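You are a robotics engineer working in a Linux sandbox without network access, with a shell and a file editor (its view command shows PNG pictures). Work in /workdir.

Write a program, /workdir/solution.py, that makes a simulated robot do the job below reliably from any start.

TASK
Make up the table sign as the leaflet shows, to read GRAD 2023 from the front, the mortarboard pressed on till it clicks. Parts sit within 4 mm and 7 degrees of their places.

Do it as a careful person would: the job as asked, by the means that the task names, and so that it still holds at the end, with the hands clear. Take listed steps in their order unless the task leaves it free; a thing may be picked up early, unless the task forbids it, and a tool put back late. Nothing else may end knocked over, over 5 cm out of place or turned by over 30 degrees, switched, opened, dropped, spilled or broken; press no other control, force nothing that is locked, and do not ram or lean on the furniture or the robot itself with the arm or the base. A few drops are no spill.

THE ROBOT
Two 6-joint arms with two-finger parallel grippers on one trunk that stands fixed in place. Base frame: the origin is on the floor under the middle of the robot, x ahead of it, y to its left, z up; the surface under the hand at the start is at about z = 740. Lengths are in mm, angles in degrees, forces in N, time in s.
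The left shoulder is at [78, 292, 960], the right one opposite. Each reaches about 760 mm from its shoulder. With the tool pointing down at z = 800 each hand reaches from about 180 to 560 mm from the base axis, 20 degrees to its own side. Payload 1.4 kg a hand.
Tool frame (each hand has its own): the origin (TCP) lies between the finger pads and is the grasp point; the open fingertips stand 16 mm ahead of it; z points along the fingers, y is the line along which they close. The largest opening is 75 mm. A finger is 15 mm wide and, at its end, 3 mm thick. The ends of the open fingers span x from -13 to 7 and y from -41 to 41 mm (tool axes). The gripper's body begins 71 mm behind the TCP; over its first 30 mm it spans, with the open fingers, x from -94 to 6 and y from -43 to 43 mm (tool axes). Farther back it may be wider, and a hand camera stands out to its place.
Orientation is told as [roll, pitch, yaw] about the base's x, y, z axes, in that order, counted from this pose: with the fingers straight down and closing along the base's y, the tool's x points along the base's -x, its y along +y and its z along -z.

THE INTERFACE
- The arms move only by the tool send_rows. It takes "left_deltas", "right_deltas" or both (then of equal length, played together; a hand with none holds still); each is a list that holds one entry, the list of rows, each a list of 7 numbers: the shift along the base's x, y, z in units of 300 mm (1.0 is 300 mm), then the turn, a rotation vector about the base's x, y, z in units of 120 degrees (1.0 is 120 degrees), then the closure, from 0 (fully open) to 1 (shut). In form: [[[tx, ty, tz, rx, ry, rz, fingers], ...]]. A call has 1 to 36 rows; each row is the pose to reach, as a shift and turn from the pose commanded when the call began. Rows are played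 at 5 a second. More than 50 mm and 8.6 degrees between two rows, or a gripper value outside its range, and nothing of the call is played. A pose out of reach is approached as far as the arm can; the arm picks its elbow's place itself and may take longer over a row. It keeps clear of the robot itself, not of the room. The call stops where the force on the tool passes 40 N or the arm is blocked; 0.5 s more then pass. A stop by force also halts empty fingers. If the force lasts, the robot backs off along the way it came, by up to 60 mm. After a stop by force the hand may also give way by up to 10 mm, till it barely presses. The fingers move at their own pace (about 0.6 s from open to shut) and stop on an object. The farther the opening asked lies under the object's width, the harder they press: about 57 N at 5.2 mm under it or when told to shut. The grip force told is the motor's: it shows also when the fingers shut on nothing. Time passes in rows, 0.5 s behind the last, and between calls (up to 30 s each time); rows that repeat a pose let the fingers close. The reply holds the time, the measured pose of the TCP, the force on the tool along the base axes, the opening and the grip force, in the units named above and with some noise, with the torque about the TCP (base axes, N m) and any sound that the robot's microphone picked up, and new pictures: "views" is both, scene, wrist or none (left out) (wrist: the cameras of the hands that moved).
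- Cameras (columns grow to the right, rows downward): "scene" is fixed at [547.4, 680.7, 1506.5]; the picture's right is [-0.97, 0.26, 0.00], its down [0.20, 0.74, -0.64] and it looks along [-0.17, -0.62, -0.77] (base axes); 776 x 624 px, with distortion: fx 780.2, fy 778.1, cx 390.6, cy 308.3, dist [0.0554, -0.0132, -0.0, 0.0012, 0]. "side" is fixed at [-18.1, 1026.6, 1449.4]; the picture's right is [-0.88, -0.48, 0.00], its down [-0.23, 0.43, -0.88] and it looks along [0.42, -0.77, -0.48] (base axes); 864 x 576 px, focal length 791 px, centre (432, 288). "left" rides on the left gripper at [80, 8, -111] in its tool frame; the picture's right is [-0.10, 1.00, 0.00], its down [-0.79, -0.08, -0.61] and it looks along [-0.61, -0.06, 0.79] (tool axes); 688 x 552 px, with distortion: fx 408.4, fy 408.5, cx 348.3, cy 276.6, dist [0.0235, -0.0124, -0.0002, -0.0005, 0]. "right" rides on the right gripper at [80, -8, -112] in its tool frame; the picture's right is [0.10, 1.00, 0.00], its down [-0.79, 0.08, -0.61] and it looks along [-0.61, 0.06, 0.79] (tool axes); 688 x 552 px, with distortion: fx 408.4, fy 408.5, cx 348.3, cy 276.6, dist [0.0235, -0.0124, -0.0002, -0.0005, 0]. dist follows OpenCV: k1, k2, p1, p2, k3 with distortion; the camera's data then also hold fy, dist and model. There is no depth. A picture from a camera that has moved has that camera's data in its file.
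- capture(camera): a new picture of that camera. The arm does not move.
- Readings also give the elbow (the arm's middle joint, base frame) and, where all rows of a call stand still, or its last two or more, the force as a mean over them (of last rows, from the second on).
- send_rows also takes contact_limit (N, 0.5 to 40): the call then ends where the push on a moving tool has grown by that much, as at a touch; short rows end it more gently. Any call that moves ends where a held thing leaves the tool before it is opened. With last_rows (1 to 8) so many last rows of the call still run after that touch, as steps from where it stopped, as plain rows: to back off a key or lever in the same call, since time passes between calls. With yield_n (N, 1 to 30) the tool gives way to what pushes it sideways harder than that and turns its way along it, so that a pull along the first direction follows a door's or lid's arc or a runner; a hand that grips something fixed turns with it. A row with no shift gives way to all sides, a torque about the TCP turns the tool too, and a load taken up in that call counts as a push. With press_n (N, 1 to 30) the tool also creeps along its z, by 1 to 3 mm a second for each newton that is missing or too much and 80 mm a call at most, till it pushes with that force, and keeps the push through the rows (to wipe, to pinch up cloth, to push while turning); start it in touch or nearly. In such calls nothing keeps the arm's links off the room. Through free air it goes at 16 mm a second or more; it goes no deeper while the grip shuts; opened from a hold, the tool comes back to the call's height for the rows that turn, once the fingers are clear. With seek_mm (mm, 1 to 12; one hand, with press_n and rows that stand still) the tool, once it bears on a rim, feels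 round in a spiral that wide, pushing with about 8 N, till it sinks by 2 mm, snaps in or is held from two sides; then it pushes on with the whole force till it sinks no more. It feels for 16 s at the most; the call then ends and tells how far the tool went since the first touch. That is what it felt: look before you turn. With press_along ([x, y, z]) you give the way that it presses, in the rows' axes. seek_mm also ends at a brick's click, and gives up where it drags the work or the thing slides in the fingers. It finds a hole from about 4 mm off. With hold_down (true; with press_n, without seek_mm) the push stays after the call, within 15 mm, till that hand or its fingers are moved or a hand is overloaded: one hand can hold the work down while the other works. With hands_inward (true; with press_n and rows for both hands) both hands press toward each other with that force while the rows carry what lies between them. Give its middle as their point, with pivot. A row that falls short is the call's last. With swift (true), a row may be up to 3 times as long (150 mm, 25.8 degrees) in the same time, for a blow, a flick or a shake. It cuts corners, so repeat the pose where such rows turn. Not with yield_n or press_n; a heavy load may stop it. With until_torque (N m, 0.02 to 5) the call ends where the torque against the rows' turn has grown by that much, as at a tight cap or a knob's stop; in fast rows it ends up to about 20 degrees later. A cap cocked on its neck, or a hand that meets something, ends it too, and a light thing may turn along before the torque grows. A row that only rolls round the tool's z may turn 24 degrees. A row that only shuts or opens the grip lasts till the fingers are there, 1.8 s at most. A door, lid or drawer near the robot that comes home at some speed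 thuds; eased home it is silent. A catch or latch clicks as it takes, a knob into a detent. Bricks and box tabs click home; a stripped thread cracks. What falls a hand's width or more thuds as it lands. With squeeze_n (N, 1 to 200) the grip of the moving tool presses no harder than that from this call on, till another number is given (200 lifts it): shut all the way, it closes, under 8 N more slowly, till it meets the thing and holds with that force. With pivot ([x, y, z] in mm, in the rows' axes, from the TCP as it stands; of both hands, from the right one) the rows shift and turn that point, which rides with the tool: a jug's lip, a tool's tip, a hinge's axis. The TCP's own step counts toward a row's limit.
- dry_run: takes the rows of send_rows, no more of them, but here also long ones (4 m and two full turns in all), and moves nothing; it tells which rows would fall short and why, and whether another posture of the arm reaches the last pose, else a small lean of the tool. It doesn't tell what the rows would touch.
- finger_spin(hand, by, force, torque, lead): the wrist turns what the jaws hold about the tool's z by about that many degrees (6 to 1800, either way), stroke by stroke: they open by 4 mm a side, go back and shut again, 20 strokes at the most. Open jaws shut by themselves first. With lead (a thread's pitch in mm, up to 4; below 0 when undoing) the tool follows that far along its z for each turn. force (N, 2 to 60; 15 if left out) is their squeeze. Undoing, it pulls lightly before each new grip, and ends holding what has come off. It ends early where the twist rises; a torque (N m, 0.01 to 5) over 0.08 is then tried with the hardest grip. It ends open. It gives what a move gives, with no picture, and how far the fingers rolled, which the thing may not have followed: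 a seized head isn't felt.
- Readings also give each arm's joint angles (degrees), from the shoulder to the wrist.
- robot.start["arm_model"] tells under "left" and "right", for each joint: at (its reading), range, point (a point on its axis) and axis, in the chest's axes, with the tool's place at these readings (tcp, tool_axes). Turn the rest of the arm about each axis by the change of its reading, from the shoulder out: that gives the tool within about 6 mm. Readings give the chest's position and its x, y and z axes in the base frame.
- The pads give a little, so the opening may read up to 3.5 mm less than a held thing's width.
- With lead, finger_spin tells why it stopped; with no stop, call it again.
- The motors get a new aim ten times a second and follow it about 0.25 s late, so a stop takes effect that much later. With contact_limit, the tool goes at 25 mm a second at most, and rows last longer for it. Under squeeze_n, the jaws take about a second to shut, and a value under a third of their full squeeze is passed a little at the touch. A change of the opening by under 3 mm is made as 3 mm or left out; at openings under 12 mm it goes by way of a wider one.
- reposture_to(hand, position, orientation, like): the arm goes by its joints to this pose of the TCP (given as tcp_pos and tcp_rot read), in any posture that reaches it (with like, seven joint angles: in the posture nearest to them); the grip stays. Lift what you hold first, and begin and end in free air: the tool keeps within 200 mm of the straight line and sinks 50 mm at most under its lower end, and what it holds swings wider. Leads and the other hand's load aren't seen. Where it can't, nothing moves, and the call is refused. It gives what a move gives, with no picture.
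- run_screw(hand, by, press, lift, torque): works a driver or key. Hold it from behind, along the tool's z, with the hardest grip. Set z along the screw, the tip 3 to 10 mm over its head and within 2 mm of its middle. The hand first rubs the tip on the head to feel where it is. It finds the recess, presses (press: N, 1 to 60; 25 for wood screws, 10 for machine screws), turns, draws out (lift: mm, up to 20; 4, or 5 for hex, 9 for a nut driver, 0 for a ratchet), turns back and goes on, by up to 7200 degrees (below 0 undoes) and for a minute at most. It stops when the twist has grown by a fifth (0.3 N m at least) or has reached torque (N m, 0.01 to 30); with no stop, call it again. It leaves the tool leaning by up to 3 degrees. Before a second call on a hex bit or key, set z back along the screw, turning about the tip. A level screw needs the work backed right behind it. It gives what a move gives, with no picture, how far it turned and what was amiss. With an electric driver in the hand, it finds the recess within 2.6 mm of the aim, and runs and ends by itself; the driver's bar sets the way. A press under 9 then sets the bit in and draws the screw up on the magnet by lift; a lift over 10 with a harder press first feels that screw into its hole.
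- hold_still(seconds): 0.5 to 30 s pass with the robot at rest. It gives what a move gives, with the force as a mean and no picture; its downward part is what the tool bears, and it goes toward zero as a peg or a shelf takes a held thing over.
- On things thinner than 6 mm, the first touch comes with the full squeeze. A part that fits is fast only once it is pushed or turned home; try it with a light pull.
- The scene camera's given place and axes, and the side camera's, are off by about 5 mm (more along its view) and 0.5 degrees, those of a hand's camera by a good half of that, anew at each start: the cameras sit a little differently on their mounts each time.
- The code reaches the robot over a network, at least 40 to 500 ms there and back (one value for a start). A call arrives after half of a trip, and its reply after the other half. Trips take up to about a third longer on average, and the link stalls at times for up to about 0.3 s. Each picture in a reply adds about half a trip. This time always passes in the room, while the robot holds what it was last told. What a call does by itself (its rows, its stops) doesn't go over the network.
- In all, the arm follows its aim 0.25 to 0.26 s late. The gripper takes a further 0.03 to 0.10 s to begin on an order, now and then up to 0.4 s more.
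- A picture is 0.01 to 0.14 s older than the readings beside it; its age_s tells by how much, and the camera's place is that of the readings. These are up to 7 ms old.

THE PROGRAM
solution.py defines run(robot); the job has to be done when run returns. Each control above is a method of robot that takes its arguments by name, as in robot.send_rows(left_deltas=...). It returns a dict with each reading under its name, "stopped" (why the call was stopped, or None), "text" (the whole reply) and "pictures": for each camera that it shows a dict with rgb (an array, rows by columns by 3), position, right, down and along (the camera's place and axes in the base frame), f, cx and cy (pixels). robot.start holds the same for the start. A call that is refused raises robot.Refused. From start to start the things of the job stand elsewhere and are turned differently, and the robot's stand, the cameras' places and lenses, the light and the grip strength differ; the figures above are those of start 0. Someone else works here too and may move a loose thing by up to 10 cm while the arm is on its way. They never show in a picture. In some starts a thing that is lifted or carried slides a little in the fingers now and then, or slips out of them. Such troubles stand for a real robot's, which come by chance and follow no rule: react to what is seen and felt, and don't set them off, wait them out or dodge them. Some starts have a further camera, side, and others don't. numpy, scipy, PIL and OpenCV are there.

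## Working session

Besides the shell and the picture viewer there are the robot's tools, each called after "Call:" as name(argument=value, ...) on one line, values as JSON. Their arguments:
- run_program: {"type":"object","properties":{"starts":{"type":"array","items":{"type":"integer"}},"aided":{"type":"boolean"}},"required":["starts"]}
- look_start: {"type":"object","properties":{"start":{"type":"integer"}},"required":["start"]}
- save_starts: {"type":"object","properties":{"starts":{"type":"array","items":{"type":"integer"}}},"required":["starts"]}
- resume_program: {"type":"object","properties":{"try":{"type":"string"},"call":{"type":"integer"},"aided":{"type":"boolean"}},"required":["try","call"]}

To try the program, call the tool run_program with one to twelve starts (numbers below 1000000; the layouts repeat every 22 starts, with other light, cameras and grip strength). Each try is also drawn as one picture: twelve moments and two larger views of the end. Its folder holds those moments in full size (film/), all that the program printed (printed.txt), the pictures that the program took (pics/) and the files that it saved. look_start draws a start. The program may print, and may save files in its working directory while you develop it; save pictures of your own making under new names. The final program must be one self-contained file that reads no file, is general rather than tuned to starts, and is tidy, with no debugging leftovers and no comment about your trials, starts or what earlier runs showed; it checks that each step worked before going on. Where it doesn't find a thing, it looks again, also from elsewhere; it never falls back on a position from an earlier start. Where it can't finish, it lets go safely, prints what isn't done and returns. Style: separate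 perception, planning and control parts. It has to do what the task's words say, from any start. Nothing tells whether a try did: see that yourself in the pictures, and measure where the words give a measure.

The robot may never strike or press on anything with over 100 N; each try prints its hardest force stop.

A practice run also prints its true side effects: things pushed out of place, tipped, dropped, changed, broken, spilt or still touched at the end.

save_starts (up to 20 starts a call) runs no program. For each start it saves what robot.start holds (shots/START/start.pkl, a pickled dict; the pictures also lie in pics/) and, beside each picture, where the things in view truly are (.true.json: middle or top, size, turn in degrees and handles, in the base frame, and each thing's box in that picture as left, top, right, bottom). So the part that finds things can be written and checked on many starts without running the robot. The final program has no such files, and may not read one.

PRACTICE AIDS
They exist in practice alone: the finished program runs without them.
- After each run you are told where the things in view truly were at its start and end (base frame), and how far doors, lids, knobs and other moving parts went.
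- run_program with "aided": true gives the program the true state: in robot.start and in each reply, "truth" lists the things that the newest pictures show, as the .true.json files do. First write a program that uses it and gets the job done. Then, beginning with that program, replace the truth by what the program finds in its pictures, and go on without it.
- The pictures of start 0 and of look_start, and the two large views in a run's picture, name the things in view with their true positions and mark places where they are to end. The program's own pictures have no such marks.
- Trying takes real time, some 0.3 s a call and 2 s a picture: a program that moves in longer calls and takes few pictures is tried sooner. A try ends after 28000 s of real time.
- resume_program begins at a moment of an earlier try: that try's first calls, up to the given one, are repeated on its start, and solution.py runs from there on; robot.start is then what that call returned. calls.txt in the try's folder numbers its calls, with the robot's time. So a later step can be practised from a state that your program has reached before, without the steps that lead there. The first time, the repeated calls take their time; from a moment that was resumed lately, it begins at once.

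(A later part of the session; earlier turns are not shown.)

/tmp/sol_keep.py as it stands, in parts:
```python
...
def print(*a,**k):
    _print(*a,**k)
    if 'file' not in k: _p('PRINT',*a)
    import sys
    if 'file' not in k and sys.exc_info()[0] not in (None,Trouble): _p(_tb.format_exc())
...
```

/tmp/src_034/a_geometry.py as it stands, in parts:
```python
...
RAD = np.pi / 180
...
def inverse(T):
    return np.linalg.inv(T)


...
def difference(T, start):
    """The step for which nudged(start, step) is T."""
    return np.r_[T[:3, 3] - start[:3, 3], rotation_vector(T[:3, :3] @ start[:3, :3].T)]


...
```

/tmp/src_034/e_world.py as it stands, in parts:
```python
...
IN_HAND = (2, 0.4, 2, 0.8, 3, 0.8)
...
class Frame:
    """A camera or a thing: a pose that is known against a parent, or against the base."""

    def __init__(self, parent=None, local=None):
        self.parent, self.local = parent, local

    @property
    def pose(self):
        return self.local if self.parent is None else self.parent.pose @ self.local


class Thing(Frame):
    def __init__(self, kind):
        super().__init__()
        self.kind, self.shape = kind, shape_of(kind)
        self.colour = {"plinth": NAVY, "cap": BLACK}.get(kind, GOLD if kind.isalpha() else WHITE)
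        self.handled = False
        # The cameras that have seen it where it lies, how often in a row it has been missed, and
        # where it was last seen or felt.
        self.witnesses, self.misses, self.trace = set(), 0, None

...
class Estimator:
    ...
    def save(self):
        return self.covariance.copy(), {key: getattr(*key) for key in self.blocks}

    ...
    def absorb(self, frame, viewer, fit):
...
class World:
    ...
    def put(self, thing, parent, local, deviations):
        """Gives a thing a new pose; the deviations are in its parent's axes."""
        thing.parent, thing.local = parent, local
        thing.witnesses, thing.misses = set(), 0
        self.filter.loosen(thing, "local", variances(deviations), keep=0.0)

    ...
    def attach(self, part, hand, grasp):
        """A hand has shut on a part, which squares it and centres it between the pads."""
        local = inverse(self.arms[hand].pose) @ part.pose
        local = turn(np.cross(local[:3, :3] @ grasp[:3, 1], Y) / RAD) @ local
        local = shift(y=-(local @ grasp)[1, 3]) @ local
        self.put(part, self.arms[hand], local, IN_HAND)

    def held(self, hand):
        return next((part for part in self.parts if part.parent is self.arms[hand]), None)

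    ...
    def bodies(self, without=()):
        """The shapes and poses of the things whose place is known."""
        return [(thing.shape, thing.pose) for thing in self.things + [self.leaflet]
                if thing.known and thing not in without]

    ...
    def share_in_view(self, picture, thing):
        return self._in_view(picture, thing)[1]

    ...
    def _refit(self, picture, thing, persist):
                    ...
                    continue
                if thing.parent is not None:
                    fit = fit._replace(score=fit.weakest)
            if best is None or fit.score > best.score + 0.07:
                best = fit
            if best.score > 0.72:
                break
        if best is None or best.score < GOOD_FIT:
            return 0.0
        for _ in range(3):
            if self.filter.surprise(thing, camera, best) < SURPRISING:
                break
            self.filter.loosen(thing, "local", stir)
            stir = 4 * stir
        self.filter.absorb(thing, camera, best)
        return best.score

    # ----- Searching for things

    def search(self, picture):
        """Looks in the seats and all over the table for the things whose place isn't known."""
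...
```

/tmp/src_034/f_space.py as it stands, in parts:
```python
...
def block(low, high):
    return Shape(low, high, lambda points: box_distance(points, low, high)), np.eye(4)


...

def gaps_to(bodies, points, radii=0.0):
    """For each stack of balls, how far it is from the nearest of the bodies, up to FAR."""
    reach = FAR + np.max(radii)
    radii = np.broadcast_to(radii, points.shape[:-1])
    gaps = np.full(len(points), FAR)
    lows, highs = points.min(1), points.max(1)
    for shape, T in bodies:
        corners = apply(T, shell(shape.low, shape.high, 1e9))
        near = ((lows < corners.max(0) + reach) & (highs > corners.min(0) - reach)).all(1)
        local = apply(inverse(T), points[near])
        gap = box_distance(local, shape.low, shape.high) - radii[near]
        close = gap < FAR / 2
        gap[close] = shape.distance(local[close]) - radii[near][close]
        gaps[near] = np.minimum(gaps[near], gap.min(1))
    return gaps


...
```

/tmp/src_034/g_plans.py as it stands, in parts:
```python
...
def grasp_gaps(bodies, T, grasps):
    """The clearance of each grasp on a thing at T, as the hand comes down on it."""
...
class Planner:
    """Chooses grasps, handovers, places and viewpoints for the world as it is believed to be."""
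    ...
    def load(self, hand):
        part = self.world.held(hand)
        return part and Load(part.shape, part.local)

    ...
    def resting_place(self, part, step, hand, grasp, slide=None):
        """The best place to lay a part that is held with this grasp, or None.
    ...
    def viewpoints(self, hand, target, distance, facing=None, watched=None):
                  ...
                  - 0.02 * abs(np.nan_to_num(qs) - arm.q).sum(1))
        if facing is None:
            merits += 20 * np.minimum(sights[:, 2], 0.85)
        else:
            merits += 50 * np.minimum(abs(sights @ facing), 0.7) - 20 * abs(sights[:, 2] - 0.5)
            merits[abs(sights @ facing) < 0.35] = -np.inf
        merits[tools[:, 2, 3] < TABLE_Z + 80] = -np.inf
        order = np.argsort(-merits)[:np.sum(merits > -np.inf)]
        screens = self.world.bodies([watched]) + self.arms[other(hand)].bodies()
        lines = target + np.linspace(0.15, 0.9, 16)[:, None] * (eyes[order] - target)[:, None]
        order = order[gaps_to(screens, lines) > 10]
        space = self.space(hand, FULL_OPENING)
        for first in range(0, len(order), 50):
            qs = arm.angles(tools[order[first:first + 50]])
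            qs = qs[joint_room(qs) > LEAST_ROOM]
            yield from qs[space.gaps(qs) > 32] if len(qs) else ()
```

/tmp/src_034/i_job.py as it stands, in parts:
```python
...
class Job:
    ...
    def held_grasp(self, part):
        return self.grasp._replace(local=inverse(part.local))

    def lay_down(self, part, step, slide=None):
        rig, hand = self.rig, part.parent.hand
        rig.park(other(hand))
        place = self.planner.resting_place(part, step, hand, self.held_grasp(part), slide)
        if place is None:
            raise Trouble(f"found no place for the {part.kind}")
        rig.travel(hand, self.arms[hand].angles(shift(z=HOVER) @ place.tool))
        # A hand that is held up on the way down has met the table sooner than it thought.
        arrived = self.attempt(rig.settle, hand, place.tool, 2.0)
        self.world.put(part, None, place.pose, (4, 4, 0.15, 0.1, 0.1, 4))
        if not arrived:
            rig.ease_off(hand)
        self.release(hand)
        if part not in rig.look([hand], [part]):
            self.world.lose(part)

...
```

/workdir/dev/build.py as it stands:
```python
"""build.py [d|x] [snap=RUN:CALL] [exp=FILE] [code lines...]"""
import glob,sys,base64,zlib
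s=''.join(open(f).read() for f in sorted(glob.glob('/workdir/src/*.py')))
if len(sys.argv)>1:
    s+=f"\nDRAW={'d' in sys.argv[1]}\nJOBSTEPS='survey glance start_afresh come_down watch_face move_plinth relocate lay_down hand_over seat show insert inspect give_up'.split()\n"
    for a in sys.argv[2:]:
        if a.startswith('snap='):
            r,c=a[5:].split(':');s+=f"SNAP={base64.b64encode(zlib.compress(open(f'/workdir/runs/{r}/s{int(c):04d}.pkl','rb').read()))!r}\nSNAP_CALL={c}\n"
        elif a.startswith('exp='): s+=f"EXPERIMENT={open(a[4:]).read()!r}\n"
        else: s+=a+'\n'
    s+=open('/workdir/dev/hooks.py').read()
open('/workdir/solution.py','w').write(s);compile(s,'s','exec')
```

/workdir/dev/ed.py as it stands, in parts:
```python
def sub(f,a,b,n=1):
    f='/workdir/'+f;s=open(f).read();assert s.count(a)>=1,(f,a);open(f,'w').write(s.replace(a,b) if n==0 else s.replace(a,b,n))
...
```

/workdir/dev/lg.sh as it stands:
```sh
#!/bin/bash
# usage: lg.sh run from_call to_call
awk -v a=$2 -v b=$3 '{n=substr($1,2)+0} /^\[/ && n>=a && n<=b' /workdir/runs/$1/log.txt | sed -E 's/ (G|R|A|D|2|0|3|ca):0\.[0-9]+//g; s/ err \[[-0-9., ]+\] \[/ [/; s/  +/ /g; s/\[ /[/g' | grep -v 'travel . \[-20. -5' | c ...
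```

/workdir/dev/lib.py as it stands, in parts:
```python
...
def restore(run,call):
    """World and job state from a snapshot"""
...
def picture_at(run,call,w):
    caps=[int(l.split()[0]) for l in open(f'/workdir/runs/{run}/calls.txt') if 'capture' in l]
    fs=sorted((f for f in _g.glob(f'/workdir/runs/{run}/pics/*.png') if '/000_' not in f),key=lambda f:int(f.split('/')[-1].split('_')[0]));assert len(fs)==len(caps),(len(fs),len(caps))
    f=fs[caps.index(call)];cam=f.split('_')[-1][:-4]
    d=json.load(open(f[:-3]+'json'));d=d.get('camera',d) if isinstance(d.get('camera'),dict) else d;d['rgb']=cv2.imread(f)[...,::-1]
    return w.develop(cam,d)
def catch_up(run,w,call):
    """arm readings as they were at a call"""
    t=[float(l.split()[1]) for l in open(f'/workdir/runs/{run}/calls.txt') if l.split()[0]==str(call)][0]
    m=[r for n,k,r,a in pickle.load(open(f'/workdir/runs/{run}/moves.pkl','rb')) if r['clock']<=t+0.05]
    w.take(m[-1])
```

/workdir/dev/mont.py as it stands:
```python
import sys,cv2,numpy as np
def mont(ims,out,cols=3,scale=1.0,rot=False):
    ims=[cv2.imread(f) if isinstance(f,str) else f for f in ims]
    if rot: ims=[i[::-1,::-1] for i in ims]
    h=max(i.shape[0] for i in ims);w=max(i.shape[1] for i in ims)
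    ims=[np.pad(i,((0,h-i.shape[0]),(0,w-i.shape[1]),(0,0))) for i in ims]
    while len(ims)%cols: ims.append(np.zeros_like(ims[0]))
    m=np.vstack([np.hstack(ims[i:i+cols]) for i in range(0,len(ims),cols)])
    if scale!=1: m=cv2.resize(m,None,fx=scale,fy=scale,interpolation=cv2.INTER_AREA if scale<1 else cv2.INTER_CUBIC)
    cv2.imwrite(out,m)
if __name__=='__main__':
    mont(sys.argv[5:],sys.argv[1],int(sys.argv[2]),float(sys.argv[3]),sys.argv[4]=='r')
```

View /tmp/m.png

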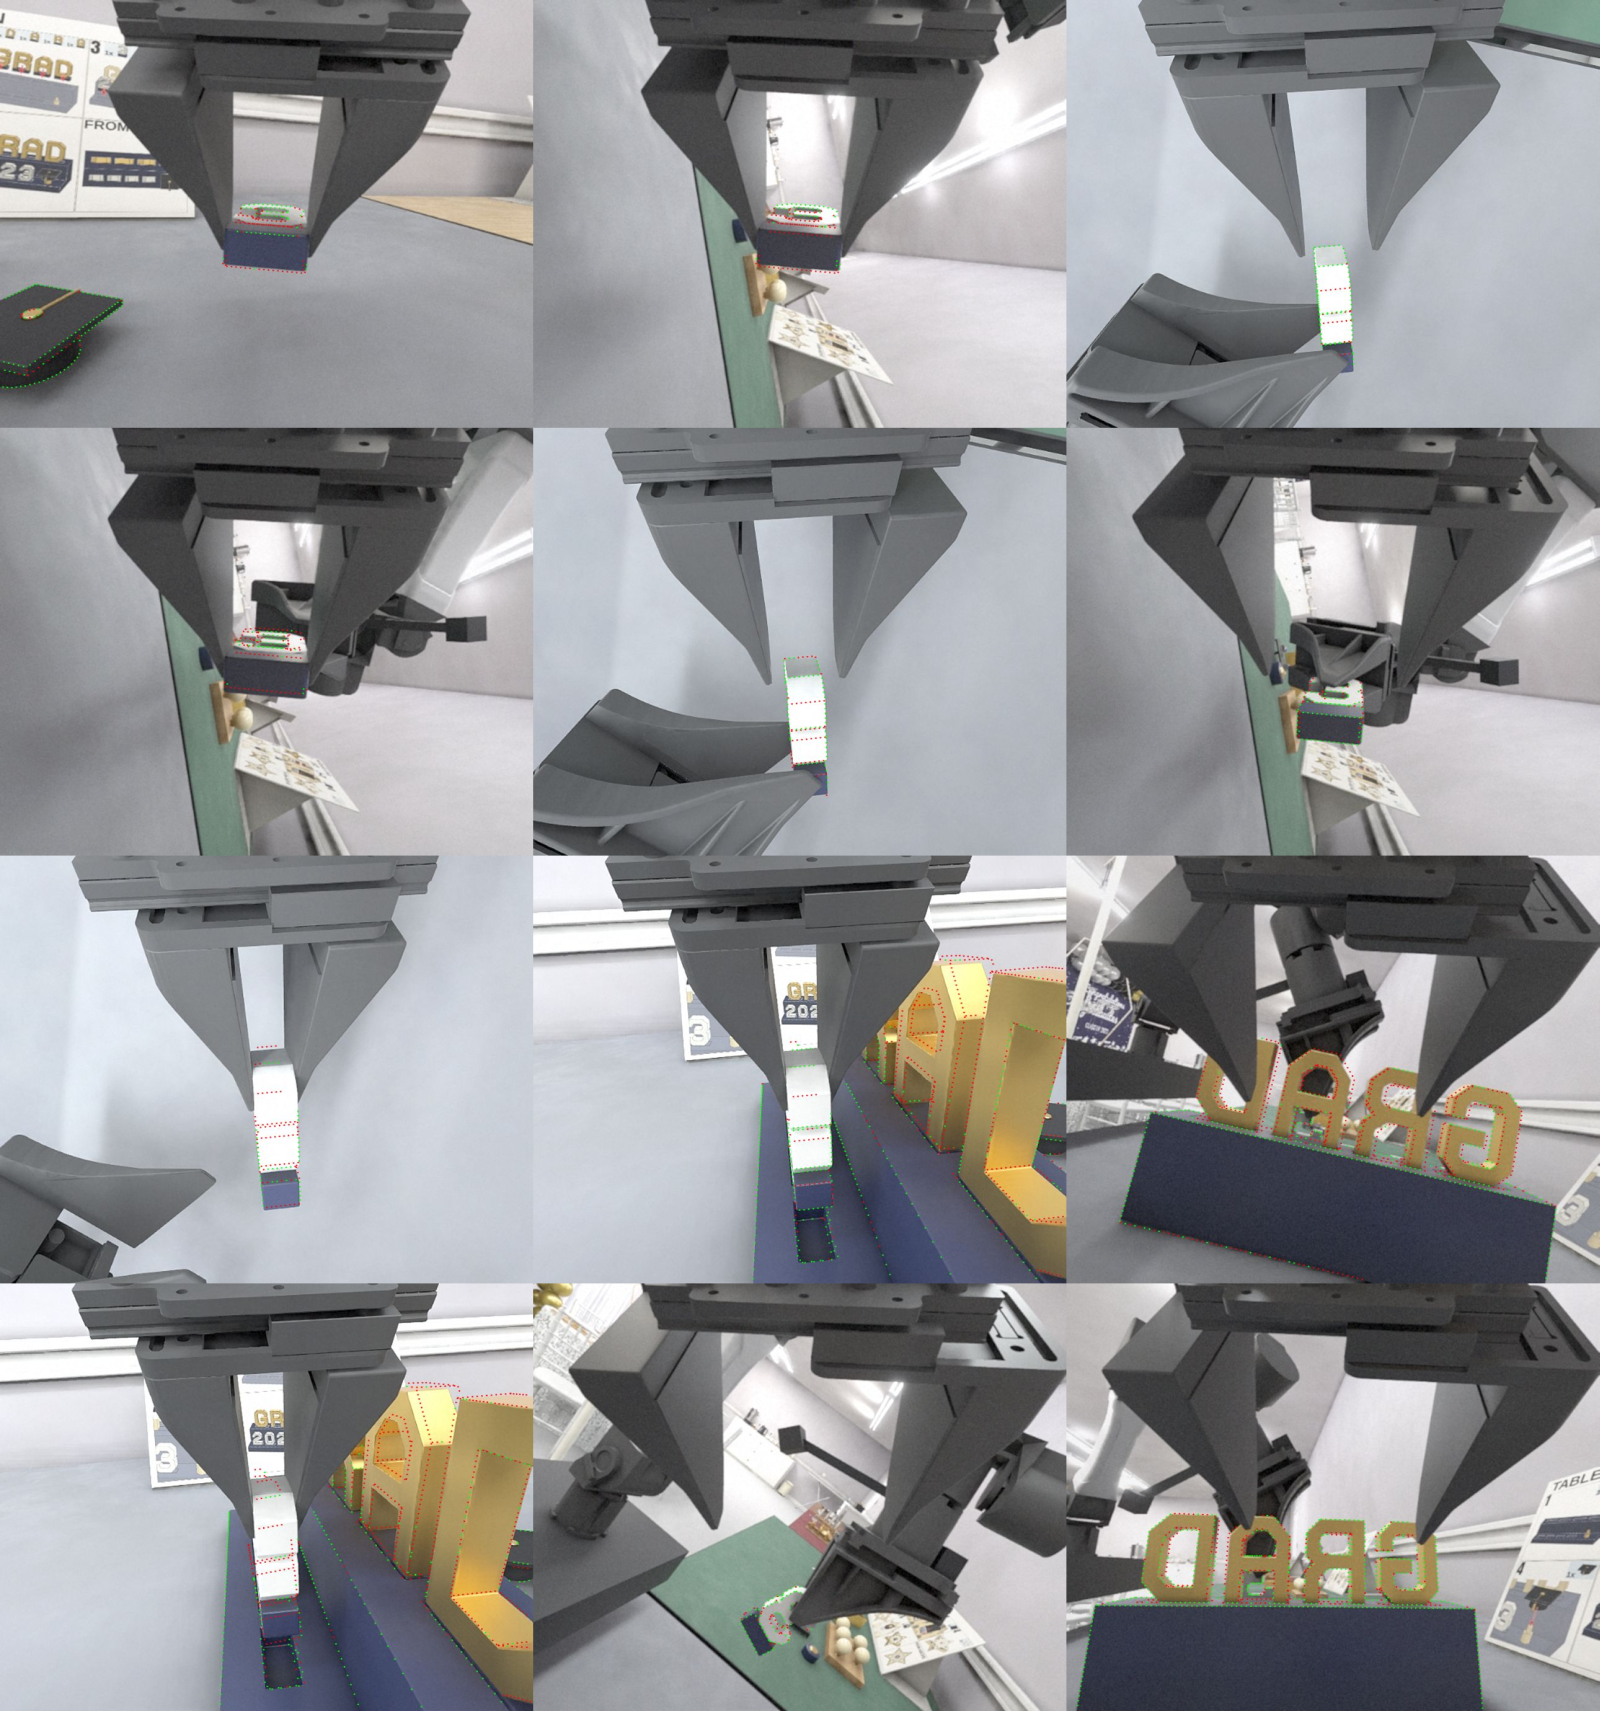

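```bash
cd /workdir && cat > /tmp/t252.py <<'EOF'
exec(open('/workdir/dev/lib.py').read())
run='035_start252'
w=restore(run,438);P=Planner(w);part=w.held('left')
print('grasp',w.grasp.local,'\nheld',inverse(part.local),difference(inverse(part.local),w.grasp.local))
g=w.grasp._replace(local=inverse(part.local))
print('self gap',grasp_gaps([(part.shape,np.eye(4))],np.eye(4),[g]),grasp_gaps([(part.shape,np.eye(4))],np.eye(4),[w.grasp]))
print(P.resting_place(part,7,'left',g) is not None,P.resting_place(part,7,'left',w.grasp) is not None)
w=restore(run,437);catch_up(run,w,436);pic=picture_at(run,436,w);print('share',w.share_in_view(pic,w.held('left')))
w=restore(run,417);pic=picture_at(run,416,w);print('share',w.share_in_view(pic,w.held('left')))
pic=picture_at(run,417,w);print('share own',w.share_in_view(pic,w.held('left')))
EOF
python3 /tmp/t252.py
```

```text
grasp [[ 0.86 -0.12 -0.49  0.6 ]
 [-0.15 -0.99 -0.02  5.12]
 [-0.48  0.09 -0.87 57.33]
 [ 0.    0.    0.    1.  ]] 
held [[ 0.86 -0.12 -0.49  0.6 ]
 [-0.15 -0.99 -0.02  5.12]
 [-0.48  0.09 -0.87 57.33]
 [ 0.    0.    0.    1.  ]] [0. 0. 0. 0. 0. 0.]
self gap [-0.46] [-0.46]
False False
share 0.3582089552238806
share 0.2835820895522388
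share own 0.8181818181818182
```

```bash
cd /workdir && cat > /tmp/tilt.py <<'EOF'
exec(open('/workdir/dev/lib.py').read())
rows=[]
for f in sorted(_g.glob('/workdir/runs/03[0145]_*/s*.pkl')):
    st=pickle.load(open(f,'rb'))[0]
    for d in st[3:12]:
        if d.get('parent') in (0,1) and d.get('parent') is not None and d.get('local') is not None:
            g=inverse(d['local']);ax=abs(g[:3,1]).argmax()
            tilt=np.degrees(np.arccos(min(1,abs(g[ax,1]))))
            p=(g@(0,0,9,1))[ax]
            rows.append((d['kind'],ax,tilt,p,f[14:]))
for name,sel in (('faces',lambda r:r[0]!='cap' and r[1]==1),('sides',lambda r:r[0]!='cap' and r[1]==0),('cap',lambda r:r[0]=='cap')):
    a=np.array([(r[2],abs(r[3])) for r in rows if sel(r)])
    print(name,len(a),np.percentile(a,[50,90,99,99.7,100],axis=0).T)
for r in rows:
    if r[0]!='cap' and (r[2]>2.5 or abs(r[3])>1.8): print(r)
EOF
python3 /tmp/tilt.py
```

```text
faces 815 [[0.34 0.73 1.17 3.6  8.63]
 [0.15 0.36 0.65 2.52 4.98]]
sides 448 [[0.32 0.71 1.17 1.48 1.67]
 [0.05 0.18 0.38 0.53 0.62]]
cap 133 [[0.23 0.54 0.96 1.02 1.04]
 [0.11 0.17 0.27 0.29 0.3 ]]
('3', np.int64(1), np.float64(4.8431771164794695), np.float64(3.8777094250424176), '035_start252/s0417.pkl')
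('3', np.int64(1), np.float64(8.634544569939056), np.float64(4.979878956771979), '035_start252/s0437.pkl')
('3', np.int64(1), np.float64(8.634544569939056), np.float64(4.979878956771979), '035_start252/s0438.pkl')
```

```bash
cd /workdir && cat > /tmp/e1.py <<'EOF'
exec(open('/workdir/dev/ed.py').read())
sub('src/e_world.py','''        self.handled = False
''','''        self.handled, self.hold = False, np.eye(4)
''')
sub('src/e_world.py','''    @property
    def known(self):''','''    @property
    def is_askew(self):
        """Whether a held character's pose has it lie otherwise than flat between the pads."""
        _, squareness, _, offset = (self.local @ self.hold)[1]
        return (self.in_hand and self.shape.is_plate
                and (squareness < np.cos(2.5 * RAD) or abs(offset) > 2))

    @property
    def known(self):''')
sub('src/e_world.py','''        self.put(part, self.arms[hand], local, IN_HAND)
''','''        self.put(part, self.arms[hand], local, IN_HAND)
        part.hold = grasp
''')
sub('src/e_world.py','''            return 0.0
        for _ in range(3):''','''            return 0.0
        before = self.filter.save()
        for _ in range(3):''')
sub('src/e_world.py','''        self.filter.absorb(thing, camera, best)
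        return best.score
''','''        self.filter.absorb(thing, camera, best)
        if thing.is_askew:
            self.filter.restore(before)
            return 0.0
        return best.score
''')
sub('src/f_space.py','''def gaps_to(''','''def filled(bodies):
    """The bodies, with the holes of the characters closed."""
    return [(block(shape.low, shape.high)[0] if shape.is_plate else shape, T) for shape, T in bodies]


def gaps_to(''')
sub('src/g_plans.py','''screens = self.world.bodies([watched]) + self.arms''','''screens = filled(self.world.bodies([watched])) + self.arms''')
sub('src/i_job.py','''        place = self.planner.resting_place(part, step, hand, self.held_grasp(part), slide)
        if place is None:
''','''        place = (self.planner.resting_place(part, step, hand, self.held_grasp(part), slide)
                 or self.planner.resting_place(part, step, hand,
                                               self.grasp._replace(local=part.hold), slide))
        if place is None:
''')
EOF
python3 /tmp/e1.py; awk 'length>100{print FILENAME": "FNR}' src/*.py; grep -n "def dump\|pickle" dev/hooks.py | head
```

```text
src/f_space.py: 37
4:import time as _time, pickle as _pickle, traceback as _tb
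92:    _pickle.dump(_S['moves'],open('moves.pkl','wb'))
98:    _pickle.dump((st,job.world.filter.covariance,{k:getattr(r,k) for k in('aims','aim_is_exact','openings','widths','clicked')},job.grasp and tuple(job.grasp),list(job.world.cameras),_S['pic']),open(f"s{_S['calls']:04d}.pkl",'wb'))
104:        st,cov,rig,grasp,cams,npic=_pickle.loads(_z.decompress(_b64.b64decode(SNAP)))
```

```bash
cd /workdir && cat > /tmp/e2.py <<'EOF'
exec(open('/workdir/dev/ed.py').read())
sub('src/f_space.py','''    return [(block(shape.low, shape.high)[0] if shape.is_plate else shape, T) for shape, T in bodies]
''','''    return [(block(shape.low, shape.high)[0] if shape.is_plate else shape, T)
            for shape, T in bodies]
''')
EOF
python3 /tmp/e2.py; sed -n 86,135p dev/hooks.py
```

```text
_run=run
def run(robot):
    t0=_time.process_time()
    try: _run(_Robot(robot))
    except BaseException: _print(_tb.format_exc()[-600:]);_p(_tb.format_exc())
    _print(f"calls {_S['calls']} pics {_S['pic']} clock {_S['clock']:.0f} cpu {_time.process_time()-t0:.0f}")
    _pickle.dump(_S['moves'],open('moves.pkl','wb'))
def _owners(job):
    w=job.world;return list(w.arms.values())+w.things+[w.leaflet]+list(w.cameras.values())
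def _snap(job,name):
    o=_owners(job);r=job.rig
    st=[{k:(o.index(v) if k=='parent' and v is not None else v) for k,v in x.__dict__.items() if k!='shape'} for x in o]
    _pickle.dump((st,job.world.filter.covariance,{k:getattr(r,k) for k in('aims','aim_is_exact','openings','widths','clicked')},job.grasp and tuple(job.grasp),list(job.world.cameras),_S['pic']),open(f"s{_S['calls']:04d}.pkl",'wb'))
for _n in ('advance','hand_over','seat','insert','pick','lay_down'): _wrap(Job,_n,None,lambda job,*a,_n=_n,**k:_snap(job,_n))
if globals().get('SNAP'):
    import base64 as _b64,zlib as _z
    _init=Job.__init__
    def _restore(job,robot):
        st,cov,rig,grasp,cams,npic=_pickle.loads(_z.decompress(_b64.b64decode(SNAP)))
        robot.start=dict(robot.start,pictures={c:robot.r.capture(camera=c)['pictures'][c] for c in cams})
        global CAMERAS;keep=CAMERAS;CAMERAS=cams
        _init(job,robot);o=_owners(job);CAMERAS=keep
        for x,d in zip(o,st): x.__dict__.update({k:(o[v] if k=='parent' and v is not None else v) for k,v in d.items()})
        for t in job.world.things: t.witnesses=set(t.witnesses)
        job.world.filter.covariance=cov;job.rig.__dict__.update(rig);job.grasp=grasp and Grasp(*grasp);_S.update(pic=npic,calls=SNAP_CALL+len(cams),job=job)
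        job.start=dict(robot.start);job.world.find_leaflet=lambda *a:None
    Job.__init__=_restore
if globals().get('EXPERIMENT'): exec(EXPERIMENT)
```

```bash
cd /workdir && python3 - <<'EOF'
s=open('dev/hooks.py').read()
s=s.replace("        job.start=dict(robot.start);job.world.find_leaflet","        for t,d in zip(o,st):\n            if isinstance(t,Thing) and t.in_hand and 'hold' not in d: t.hold=job.grasp.local\n        job.start=dict(robot.start);job.world.find_leaflet")
open('dev/hooks.py','w').write(s)
EOF
python3 dev/build.py d snap=035_start252:411 "CALL_CAP=1400" "CPU_CAP=700"; sed -n 408,413p runs/035_start252/calls.txt
```

```text
408 858.5 s send_rows
409 860.8 s send_rows
410 861.3 s capture
411 862.0 s capture
412 870.3 s send_rows
413 877.2 s send_rows
```

Call:
resume_program(try="035_start252", call=411)

```text
start 252: the program ran to its end; ended at 986 s after 60 calls; force stops 0; side effects: none; picture: runs/036_start252/film.png
truly, at the start (base frame, mm): sign plinth middle [449.0, -90.0, 779.0], turned 175.0 degrees; g-shaped letter middle [598.0, -482.0, 748.0], turned -75.0 degrees; r-shaped letter middle [651.0, 70.0, 748.0], turned -79.0 degrees; a-shaped letter middle [660.0, -280.0, 748.0], turned -53.0 degrees; d-shaped letter middle [660.0, 161.0, 748.0], turned -87.0 degrees; two-shaped numeral middle [347.0, -262.0, 748.0], turned -108.0 degrees; zero-shaped numeral middle [547.0, 185.0, 748.0], turned -78.0 degrees; two-shaped numeral middle [399.0, 59.0, 748.0], turned -82.0 degrees; three-shaped numeral middle [466.0, -364.0, 748.0], turned -113.0 degrees; mortarboard middle [474.0, -256.0, 751.0], turned 59.0 degrees
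truly, at the end (base frame, mm): sign plinth middle [449.0, -90.0, 779.0], turned 175.0 degrees; g-shaped letter middle [545.0, -129.0, 846.0], turned 174.0 degrees; r-shaped letter middle [479.0, -123.0, 846.0], turned 174.0 degrees; a-shaped letter middle [413.0, -117.0, 846.0], turned 175.0 degrees; d-shaped letter middle [347.0, -111.0, 846.0], turned 175.0 degrees; two-shaped numeral middle [460.0, -61.0, 781.0], turned 175.0 degrees; zero-shaped numeral middle [510.0, -66.0, 781.0], turned 175.0 degrees; two-shaped numeral middle [560.0, -70.0, 781.0], turned 175.0 degrees; three-shaped numeral middle [411.0, -57.0, 781.0], turned 175.0 degrees; mortarboard middle [349.0, -43.0, 791.0], turned 174.0 degrees
The sign is made up.
calls 471 pics 185 clock 984 cpu 7
```

```bash
cd /workdir && dev/lg.sh 036_start252 410 450; python3 dev/build.py d "CALL_CAP=1400" "CPU_CAP=700"; dev/lg.sh 035_start255 360 530 150 | head -190
```

```text
[414 0] pic 161 scene pl:0.71 0.3s
[414 0] pic 162 left 0.1s
[414 0] pic 163 right 0.1s
[414 0] SEAT 3 7
[416 880] travel l [50. 42. 78. 37. 112. 40.] [411. -57.1 848.6]
[417 880] pic 164 left pl*:0.88 3*:0.63 3seat[-0. 0.9 43.2 -0.1 0.1 -0.1] 0.2s
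[417 880] WATCH_FACE right 3
[418 880] pic 165 scene pl*:0.77 3*:0.55 3seat[-0. 0.9 43.3 -0.1 0.1 -0.1] 0.1s
[419 880] pic 166 left pl*:0.89 3*:0.61 3seat[0. 0.9 43.2 -0.2 0.1 -0.2] 0.1s
[419 880] INSERT 3 7 
[420 885] glide l 22.2 err [-0.3 -1.5 1.4 -0.1 0.1 -0.1] F [-0.5 -0.1 1. ] w 15.5
[421 885] pic 167 left pl*:0.88 3*:0.61 3seat[-0. 0.4 21.8 -0.1 -0.1 -0.1] 0.1s
[422 887] glide l 3.4 err [0.8 1.5 -3. 0.1 0.1 0.1] F [0.4 -1.4 1.4] w 15.5
[423 889] glide l 3.4 err [0.2 2. -3.2 0.2 0.3 0.2] F [0. -0.8 -2. ] w 15.5
[424 891] glide l 3.8 err [0.4 1.7 1.1 0.1 0.1 -0. ] F [0.4 -0.2 -1.5] w 15.5
[425 892] glide l 2.1 err [0.9 -1. 1.7 -0.2 -0.4 -0.1] F [-1.3 1.6 0.6] w 15.5
[426 894] glide l 2.1 err [0.3 -1.6 1. -0.3 -0.1 0.1] F [-1.6 2.5 0.8] w 15.5
[427 896] glide l 1.9 err [-2.1 2.5 -2.3 0.6 0.4 -0.1] F [1.9 -3.4 -1.1] w 15.5
[428 898] glide l 10.7 err [-0.8 0.3 2.3 -0.1 0.1 -0.1] F [0. 0.1 1.6] w 15.5
[429 900] glide l 9.4 err [0.1 0.2 1.2 0. 0.1 0.1] F [-1.2 -0.1 3.4] w 15.5
[431 905] glide l 55.0 err [-0.5 2.2 -2.4 0.2 0.2 -0.2] F [-0.3 0. -1.1] w 30.5
[432 905] pic 168 scene pl*:0.80 3*:0.57 3seat[-0. 0. 0.8 -0.2 -0.1 0.2] 0.1s
[433 905] pic 169 left pl*:0.91 3*:0.66 3seat[-0.4 -0. 0.5 -0.2 0.7 0.2] 0.1s
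[433 905] SURVEY
[435 912] pic 170 scene pl:0.72 0.1s
[436 912] pic 171 left 0.0s
[437 912] pic 172 right pl:0.89 0.1s
[437 912] COME_DOWN cap right x[0, 0, 16]z[-0.0, -0.0, -1.0]c+0o75 m27
[438 918] travel r [3. 48. 73. 60. 91. 34.] [475.1 -256.3 821.2]
[439 918] pic 173 scene pl:0.70 0.1s
[440 918] pic 174 right ca*:0.94 pl:1.00 cap[475.1 -255.7 751.6]@59 0.1s
[441 922] glide r 35.5 err [0.8 0.2 0.6 -0. -0.2 -0.4] F [-0.4 -1.2 0.9] w 75.0
[442 922] pic 175 right ca*:0.91 cap[475. -255.7 751.6]@59 0.0s
[443 925] glide r 19.9 err [0.4 0.2 -0.4 0. -0.3 0. ] F [-0.8 0.2 0.9] w 75.0
[444 927] grip r 54.0 52.9 True moved [-1.5 -0. -1.2 0. 0.4 0.1]
[445 929] glide r 55.0 err [-2. -0.2 -3. -0. 0.4 0.1] F [0.4 0.5 -1.7] w 52.9
[446 929] pic 176 right ca*:0.88 pl:1.00 capheld[0.5 -0. -0.6 -0.1 0.3 -0.1] 0.1s
[446 929] SEAT cap 8
[447 938] travel r [45. 38. 84. 59. 90. -40.] [350.3 -43.9 847.8]
[448 938] pic 177 right ca*:0.89 | MISS capseat[0.3 -2.1 44.8 -0.2 -0.2 -0.4] 0.1s
[448 938] WATCH_FACE left cap
[449 944] travel l [4. -30. 152. 8. 43. -64.] [332.1 187.4 958.2]
[450 944] pic 178 left pl*:0.84 ca*:0.62 capseat[0.7 -2.2 43.7 -0.2 -0.2 -0.4] 0.2s
[362 633] pic 143 scene pl:0.84 0.1s
[363 633] pic 144 left 0.0s
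[364 633] pic 145 right pl:0.95 0.1s
[364 633] COME_DOWN 2 right x[0, -5, 8]z[0.0, 0.87, 0.5]c-1o58 m29
[365 638] travel r [-6. -3. 151. 3. 77. -29.] [320.5 -311.6 817.9]
[366 638] pic 146 scene pl:0.83 0.1s
[367 638] pic 147 right 2*:0.83 pl:0.89 2[346.6 -300.5 748. ]@-66 0.1s
[367 638] confirm 2 True
[368 641] glide r 37.4 err [-1. 1.8 -0.1 0.3 0.1 0.7] F [0.5 0.8 2.1] w 58.3
[369 641] pic 148 right 2*:0.77 pl:0.75 2[346.6 -300.6 748. ]@-66 0.1s
[370 643] glide r 55.0 err [-0.8 -0.3 -0. 0.1 0.2 -0.2] F [1.1 -1.3 -1.2] w 58.3
[370 643] PRINT Trouble: the 2 isn't where it was
[370 643] SURVEY
[372 646] pic 149 scene pl:0.83 0.1s
[373 646] pic 150 left 0.0s
[374 646] pic 151 right pl:0.96 0.1s
[374 646] COME_DOWN 2 right x[0, -5, 8]z[0.0, 0.87, 0.5]c-1o58 m29
[375 652] travel r [-6. -3. 151. 3. 77. -29.] [317.3 -313.1 813.3]
[376 652] pic 152 scene pl:0.84 0.1s
[377 652] pic 153 right 2*:0.83 pl:0.86 2[346.7 -300.5 748. ]@-66 0.1s
[377 652] confirm 2 True
[378 654] glide r 32.6 err [0.9 -1.3 1.6 -0.1 -0.2 -0. ] F [0.2 -0.6 0.8] w 58.3
[379 654] pic 154 right 2*:0.82 pl:0.70 2[346.7 -300.5 748. ]@-66 0.2s
[380 656] glide r 22.0 err [0.1 0.9 0.1 0. 0.1 0. ] F [0.3 -0.6 2.2] w 58.3
[381 658] grip r 36.0 35.1 True moved [-0.1 0.4 -0.4 0.1 -0.2 0. ]
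[382 660] glide r 55.0 err [-0.4 1.3 -0.7 0.3 0.4 -0. ] F [-0.6 -1. -2.5] w 35.3
[383 660] pic 155 right 2*:0.82 pl:0.85 2held[-1.5 0.2 0.6 0. -0.1 0.4] 0.1s
[383 660] HAND_OVER 2 y[-4, 0, 48]z[-0.5, -0.0, -0.87]c-1o30 m40
[384 668] travel r [62. 44. 95. -27. 90. -58.] [388.3 215.2 862.7]
[385 668] pic 156 right 2*:0.91 2held[-0.7 0.1 0.4 0.3 7.4 0. ] 0.1s
[386 670] PRINT Trouble: no free route for the left arm
[386 670] HAND_OVER 2 y[-3, 0, 48]z[-0.34, -0.0, -0.94]c-1o30 m38
[387 672] travel r [57. 55. 78. -19. 69. -55.] [408.2 252.2 842.5]
[388 672] pic 157 right 2*:0.90 2held[-0.6 0. 0.1 0.2 7.6 0.1] 0.1s
[390 680] travel l [-37. 47. 99. 79. 39. 96.] [388.1 349.1 870. ]
[391 680] pic 158 left 2*:0.75 2held[-0.5 -0. -0.2 0.2 7.4 0. ] 0.1s
[392 680] pic 159 right 2*:0.92 2held[-0.5 -0. -0. 0.1 7.5 0. ] 0.1s
[393 682] glide l 22.9 err [0.2 2.4 -1.1 -0.3 0.4 0.1] F [1.4 2.2 -1.3] w 30.6
[394 682] pic 160 left 2*:0.74 2held[-0.4 -0. -0.1 0.1 7.5 0. ] 0.1s
[395 684] glide l 30.1 err [2. 0.2 2. 0.3 -0.6 0.1] F [1.8 1.9 -1.5] w 30.6
[396 686] glide l 2.9 err [-0.5 -1. 1.6 -0. 0.1 -0.2] F [-1.2 -1.6 1.4] w 30.6
[397 687] glide l 2.0 err [0.4 -0.3 -0.6 0.1 0.1 -0.1] F [-0.7 -0.9 0.9] w 30.6
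[398 689] grip l 16.0 15.6 True moved [-1.2 -0.8 -1.2 -0.1 0.3 0.3]
[400 693] glide r 50.0 err [-2. 0.6 -1. -0.2 0.3 0.2] F [1.3 1.9 -1.3] w 58.1
[401 693] pic 161 right 2*:0.87 2held[-0.5 -0.2 -0.4 -0. -0.2 0.3] 0.1s
[402 693] pic 162 left 2*:0.85 pl:0.78 2held[-0.4 0.4 0.2 -0.1 -0. 0.3] 0.1s
[402 693] SEAT 2 6
[404 708] travel l [47. 48. 66. 45. 90. 1.] [393.5 -75.7 849.8]
[405 708] pic 163 left pl*:0.80 2*:0.75 2seat[0.3 0. 44.8 0.2 -0.1 0.3] 0.1s
[405 708] WATCH_FACE right 2
[406 708] pic 164 scene pl*:0.99 | MISS 2seat[-0.2 1.9 44.8 0.2 -0.1 0.4] 0.1s
[407 708] pic 165 left pl*:0.82 2*:0.75 2seat[0.1 0.2 44.7 0.1 -0.1 0.3] 0.1s
[407 708] INSERT 2 6 
[408 710] glide l 23.7 err [-2.4 0.4 -1.8 0.2 0.2 0.2] F [0.2 0.3 0.6] w 15.6
[409 712] glide l 3.0 err [-3.4 1.3 -4.2 0.6 0.6 -0.3] F [-1. 0.7 0. ] w 15.6
[410 713] glide l 5.6 err [-0.2 0. -1.4 0.2 -0.1 -0. ] F [0.3 0.2 -1.4] w 15.6
[411 713] pic 166 left pl*:0.88 2*:0.73 2seat[0.5 -0.4 19.4 -0.2 0.2 -0.1] 0.1s
[412 716] glide l 13.4 err [-0.2 0.1 3.7 -0.3 -0. -0. ] F [-0.4 0. 1. ] w 15.6
[413 718] glide l 10.7 err [-0.1 0.1 0.7 -0.2 0. 0.1] F [0. -0.6 3.1] w 15.6
[415 721] glide l 55.0 err [-0.3 1.5 -1.5 0.5 -0.1 0.1] F [-0.2 0.3 -0.2] w 30.6
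[416 721] pic 167 scene | MISS 2seat[0. -0. -0. -0. -0. -0.] 0.1s
[417 721] pic 168 left pl*:0.92 2*:0.71 2seat[0.1 -0.2 0.3 0.2 0.1 -0.1] 0.1s
[417 721] SURVEY
[419 727] pic 169 scene pl:0.84 0.1s
[420 727] pic 170 left 0.0s
[421 727] pic 171 right pl:0.96 0.1s
[421 727] COME_DOWN 3 right x[0, -5, 8]z[0.0, 0.87, 0.5]c-1o58 m29
[422 733] travel r [-17. 21. 122. 3. 90. -5.] [435.7 -418.4 816.7]
[423 733] pic 172 scene pl:0.86 0.2s
[424 733] pic 173 right | MISS ('LOST', ['3']) 3? 0.3s
[424 733] PRINT Trouble: the 3 isn't where it was
[424 733] SURVEY
[426 737] pic 174 scene pl:0.84 ('NEW', ['3']) 0.6s
[427 737] pic 175 left 0.0s
[428 737] pic 176 right pl:0.94 0.1s
[428 737] COME_DOWN 3 right x[0, -5, 8]z[0.0, 0.87, 0.5]c-1o58 m29
[429 744] travel r [-28. 16. 129. 2. 85. -13.] [383.2 -469.9 817.2]
[430 744] pic 177 scene pl:0.86 0.1s
[431 744] pic 178 right 3*:0.78 3[409.7 -476.9 748. ]@-105 0.0s
[431 744] confirm 3 True
[432 746] glide r 37.1 err [1.1 -0.4 1.4 0.1 -0.2 -0. ] F [0. 0. 1.3] w 58.1
[433 746] pic 179 right 3*:0.79 3[409.9 -477. 747.9]@-105 0.1s
[434 748] glide r 20.8 err [0.3 -0.7 1.8 0.1 -0.1 -0.3] F [-0.4 0. 1.1] w 58.1
[435 750] glide r 2.0 err [-0.9 0.5 -0.9 0.1 -0.1 0.1] F [-1.2 0.3 1.2] w 58.1
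[436 751] grip r 36.0 35.0 True moved [0.3 -0. 0.1 -0. -0.1 0. ]
[437 753] glide r 55.0 err [-1.2 1.5 -1.3 0.2 0.5 -0. ] F [0.4 -1.3 -1.2] w 35.0
[438 753] pic 180 right 3*:0.70 3held[-1.6 0. 1.9 0.5 -0.4 -0. ] 0.2s
[438 753] HAND_OVER 3 y[-4, 0, 48]z[-0.5, -0.0, -0.87]c-1o30 m40
[439 761] travel r [62. 44. 95. -27. 90. -58.] [388.2 216.4 864.7]
[440 761] pic 181 right 3*:0.80 3held[-1.2 0. 0.5 0.6 0.3 0.1] 0.1s
[442 768] travel l [-30. 40. 100. 80. 45. 90.] [380.3 314.3 895.4]
[443 768] pic 182 left 3*:0.64 3held[-1.2 -0. 0.2 0.6 0.1 0.1] 0.1s
[444 768] pic 183 right 3*:0.81 3held[-0.9 -0. 0.1 0.7 0.3 0.1] 0.1s
[445 771] glide l 23.8 err [0.4 3.3 -1.8 -0.2 0. 0.5] F [1.4 1.7 -0.9] w 30.6
[446 772] glide l 3.8 err [0.6 -0.6 0.6 0.4 0.1 -0. ] F [1.7 1.4 -0.7] w 30.6
[447 772] pic 184 left | MISS 3held[-0.9 -0. 0.1 0.7 0.3 0.1] 0.1s
[448 774] glide l 27.9 err [-0. 0.9 -0.6 0.4 0. -0.4] F [1. 1.8 -1.7] w 30.6
[449 776] grip l 16.0 15.6 True moved [-0.1 -0.4 0.7 -0.2 -0. 0.1]
[451 779] glide r 50.0 err [-0.2 2.4 0.4 0.1 -0.1 -0.1] F [0.9 2.9 -1.2] w 58.0
[452 779] pic 185 right 3*:0.74 3held[0.3 -0.2 1. 0. -1.2 0.5] 0.1s
[453 779] pic 186 left 3*:0.66 pl:0.84 3held[-0.1 0.1 1. 0.2 -0.3 0.1] 0.1s
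[453 779] SEAT 3 7
[455 794] travel l [47. 28. 101. 19. 90. 1.] [360.3 -37.7 851.2]
[456 794] pic 187 left pl*:0.91 3*:0.78 3seat[-0.6 -1.1 45.6 -0.2 0.4 0.2] 0.1s
[456 794] WATCH_FACE right 3
[457 794] pic 188 scene | MISS 3seat[-0.6 -1.1 45.6 -0.2 0.4 0.2] 0.1s
[458 794] pic 189 left pl*:0.89 3*:0.80 3seat[-0.6 -1.1 45.5 -0.3 0.4 0.2] 0.1s
[458 794] INSERT 3 7 
[459 797] glide l 24.5 err [-1. 0.5 1.2 -0.2 0. -0. ] F [-0.2 0.7 1.1] w 15.6
[460 797] pic 190 left pl*:0.91 | MISS 3seat[1. 0.7 21.4 0.1 0.2 -0.1] 0.1s
[461 799] glide l 3.2 err [-0.8 1. -2.2 0.4 0.2 -0.1] F [-2.1 2.4 1.1] w 15.6
[462 800] glide l 2.5 err [-0.4 0.7 -1.4 0.2 0. -0.1] F [1.8 -3. -1.3] w 15.6
[463 802] glide l 1.6 err [-1.3 0.3 -1.3 0.1 0.3 -0.2] F [-0.4 -1.2 -1.5] w 15.6
[464 803] glide l 1.8 err [0.3 -1.2 0.8 -0.1 0.1 -0. ] F [0. 0.4 -1.7] w 15.6
[465 804] glide l 1.5 err [0.8 -0.9 1. -0.1 -0.1 0. ] F [1.2 -1.2 -0.5] w 15.6
[466 806] glide l 1.6 err [-0.9 0.4 -0.7 -0.1 -0. -0.2] F [2.4 -2.6 -0.6] w 15.6
[467 808] glide l 11.8 err [-0.6 0. 10.8 -0.2 -0.1 -0.1] F [-3.1 1.3 5.6] w 15.6
[468 813] wiggle l moved [0.6 0.3 -1. -0.1 -0.3 0.2] F [-2.9 2.8 5.1]
[469 814] glide l 12.0 err [-2.9 2.9 -3.3 0.6 0.6 -0.1] F [-0.2 0.5 -2. ] w 15.6
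[470 816] glide l 4.5 err [1.4 -2.5 3. -0.5 -0.3 -0. ] F [-1.6 1.7 0.7] w 15.6
[471 816] pic 191 scene | MISS 3seat[-3.4 0.8 26. 0.2 0.6 -0. ] 0.1s
[472 816] pic 192 left pl*:0.88 3*:0.77 3seat[-5.2 1.1 23. -0.1 4.9 -0.2] 0.1s
[472 816] SHOW 3
[473 820] travel l [15. 5. 95. 72. 90. 15.] [325.9 211.5 996.3]
[473 820] WATCH_FACE right 3
[474 825] travel r [61. -2. 90. 48. 78. -60.] [263.7 37.2 1082.7]
[475 825] pic 193 right 3*:0.67 3held[-0.5 0.2 4.8 -0.1 -4.2 0.2] 0.2s
[476 825] pic 194 left pl:0.74 | MISS 3held[-0.5 0.2 4.8 -0.1 -4.2 0.1] 0.1s
[478 834] travel l [47. 31. 95. 27. 90. 1.] [361.1 -38.5 856.9]
[479 834] pic 195 left pl*:0.89 3*:0.83 3seat[0.1 -0.7 47.4 0.3 0.8 0.2] 0.1s
[479 834] WATCH_FACE right 3
[480 834] pic 196 scene | MISS 3seat[0.1 -0.7 47.4 0.3 0.8 0.2] 0.1s
[481 834] pic 197 left pl*:0.89 3*:0.82 3seat[0.2 -0.7 47.4 0.3 0.8 0.2] 0.2s
[481 834] INSERT 3 7 
[482 837] glide l 26.4 err [-1.9 2.5 -5. 0.6 0.4 -0.5] F [-1. 1.5 0.4] w 15.6
[483 838] glide l 5.9 err [-1.7 2.6 -3.7 0.7 0.5 -0.1] F [1.3 -1.1 -1.5] w 15.6
[484 840] glide l 4.9 err [0.1 -0.6 2.3 -0.2 -0. -0.1] F [0.5 -0.3 -0.5] w 15.6
[485 840] pic 198 left pl*:0.88 3*:0.77 3seat[-0.5 0.8 23. 0. 0.2 -0.2] 0.1s
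[486 842] glide l 4.6 err [0.4 -1.5 4.2 -0.4 -0.3 -0.2] F [-0.4 -0.2 0.5] w 15.6
[487 843] glide l 4.5 err [-1.7 0.8 -3.3 0.2 0.4 0.2] F [-0.7 1.2 0.2] w 15.6
[488 844] glide l 3.8 err [-0.6 -0.2 -0.3 0.3 0.3 0. ] F [-0.9 0.4 -1.5] w 15.6
[489 846] glide l 12.3 err [1.4 -1.7 8.8 -0.4 -0.4 -0.1] F [-0.8 2.1 4.9] w 15.6
[490 852] wiggle l moved [0.2 0.3 -0.6 -0.1 -0.1 -0.2] F [-2.1 0.4 3.3]
[491 853] glide l 12.0 err [-2.2 2.5 -3.9 0.8 0.8 0.1] F [0. -1. -0.8] w 15.6
[492 855] glide l 1.4 err [0.9 0.4 0.9 0.1 -0.2 -0.1] F [0.8 -1.6 -0.7] w 15.6
[493 855] pic 199 scene | MISS 3seat[-0.4 -1.1 23.9 -0.2 0. -0.1] 0.1s
[494 855] pic 200 left pl*:0.93 3*:0.81 3seat[-0.6 -1.3 23.9 -0.1 0. 0. ] 0.1s
[494 855] INSERT 3 7 
[495 857] glide l 3.2 err [0.7 -0.2 0.4 -0.3 -0. -0.1] F [-0.1 0.2 0.6] w 15.6
[496 857] pic 201 left pl*:0.94 3*:0.81 3seat[-0.8 -0.6 21.3 0.1 0.3 -0. ] 0.1s
[497 859] glide l 3.5 err [1.2 0.9 0.8 -0.2 -0.1 0.3] F [-0.3 0.2 1.6] w 15.6
[498 860] glide l 1.8 err [-0.9 1. -1.4 0.4 0.2 -0. ] F [-1.7 1.5 -0.2] w 15.6
[499 862] glide l 2.0 err [-0.4 -0.1 -0.7 0.2 0. -0.3] F [1.5 -1.5 -0.5] w 15.6
[500 863] glide l 11.8 err [0.3 -1.7 9. -0.5 -0.2 0. ] F [0.5 -1.1 5.9] w 15.6
[501 869] wiggle l moved [0.1 -0.2 -1. -0.3 -0.1 0. ] F [-1. 0.1 6.4]
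[502 870] glide l 12.0 err [-1.8 3. -1.6 0.8 0.4 0.2] F [0.3 0.1 -2.2] w 15.6
[503 872] glide l 2.9 err [-0.5 0.6 1.2 0. -0. -0.1] F [-3.3 2.6 0.5] w 15.6
[504 872] pic 202 scene | MISS 3seat[0.7 -0.1 24.2 -0. 0. -0.1] 0.1s
[505 872] pic 203 left pl*:0.91 3*:0.79 3seat[0.9 -0.3 24. -0.1 0. 0. ] 0.1s
[505 872] INSERT 3 7 
[506 874] glide l 3.1 err [1.3 -0.4 -0. -0. -0.1 0. ] F [-1.1 2.2 1.2] w 15.6
[507 874] pic 204 left pl*:0.90 3*:0.82 3seat[-1.3 -1.1 21. -0.1 0.1 0. ] 0.1s
[508 876] glide l 2.8 err [0.3 0. -0.9 -0.1 -0.1 0.2] F [0.3 -0.1 0. ] w 15.6
[509 877] glide l 11.6 err [0.4 -0.3 7.9 -0.2 -0.1 -0.1] F [-0.2 0. 5.5] w 15.6
[510 883] wiggle l moved [-1.4 0.2 -13.2 0. 0.4 -0.3] F [0.4 -1.3 0.5]
[511 884] glide l 1.9 err [0.5 1.2 1.3 -0.1 0.1 -0.1] F [1.3 -0.9 2.2] w 15.6
[513 888] glide l 55.0 err [-1.4 0.2 -1.5 0.1 0.2 -0.3] F [-0.4 0.3 -1.4] w 29.4
[514 888] pic 205 scene | MISS 3seat[0. -0. 0. 0. 0. 0.] 0.1s
[515 888] pic 206 left pl*:0.92 3*:0.72 3seat[0. -0.1 0.3 -0.1 0.1 -0.3] 0.1s
[515 888] SURVEY
[517 894] pic 207 scene pl:0.86 0.1s
[518 894] pic 208 left 0.0s
[519 894] pic 209 right pl:0.94 0.1s
[519 894] COME_DOWN cap right x[0, 0, 16]z[-0.0, -0.0, -1.0]c+0o75 m27
[520 897] travel r [-20. 25. 112. 39. 93. -12.] [339. -419.7 823.7]
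[521 897] pic 210 scene pl:0.86 0.1s
[522 897] pic 211 right ca*:0.96 cap[338.4 -418.5 751.8]@80 0.1s
[523 900] glide r 37.3 err [-1.6 -0.3 0.7 0.2 0.1 -0.1] F [-0.3 -0.2 1.9] w 75.0
[524 900] pic 212 right ca*:0.95 cap[338.4 -418.5 751.8]@80 0.1s
[525 902] glide r 20.0 err [-0.9 -0.9 -0.1 -0.3 0.4 -0.4] F [0.3 -0.4 0.4] w 75.0
[526 903] grip r 54.0 53.0 True moved [-0.6 0.5 -1.1 -0.1 0.2 -0.1]
[527 905] glide r 55.0 err [-3.1 1.9 0.5 0.2 0.4 0. ] F [0.4 -1.3 -1.9] w 53.0
[528 905] pic 213 right ca*:0.91 capheld[0.6 -0. -0.6 -0.4 0.1 -0.2] 0.1s
[528 905] SEAT cap 8
[529 913] travel r [51. 45. 72. 60. 92. 7.] [321.6 12.6 847.5]
[530 913] pic 214 right pl*:0.90 ca*:0.91 capseat[-0. -0.6 43.8 -0.2 -0.2 -0.3] 0.1s
[530 913] WATCH_FACE left cap
```

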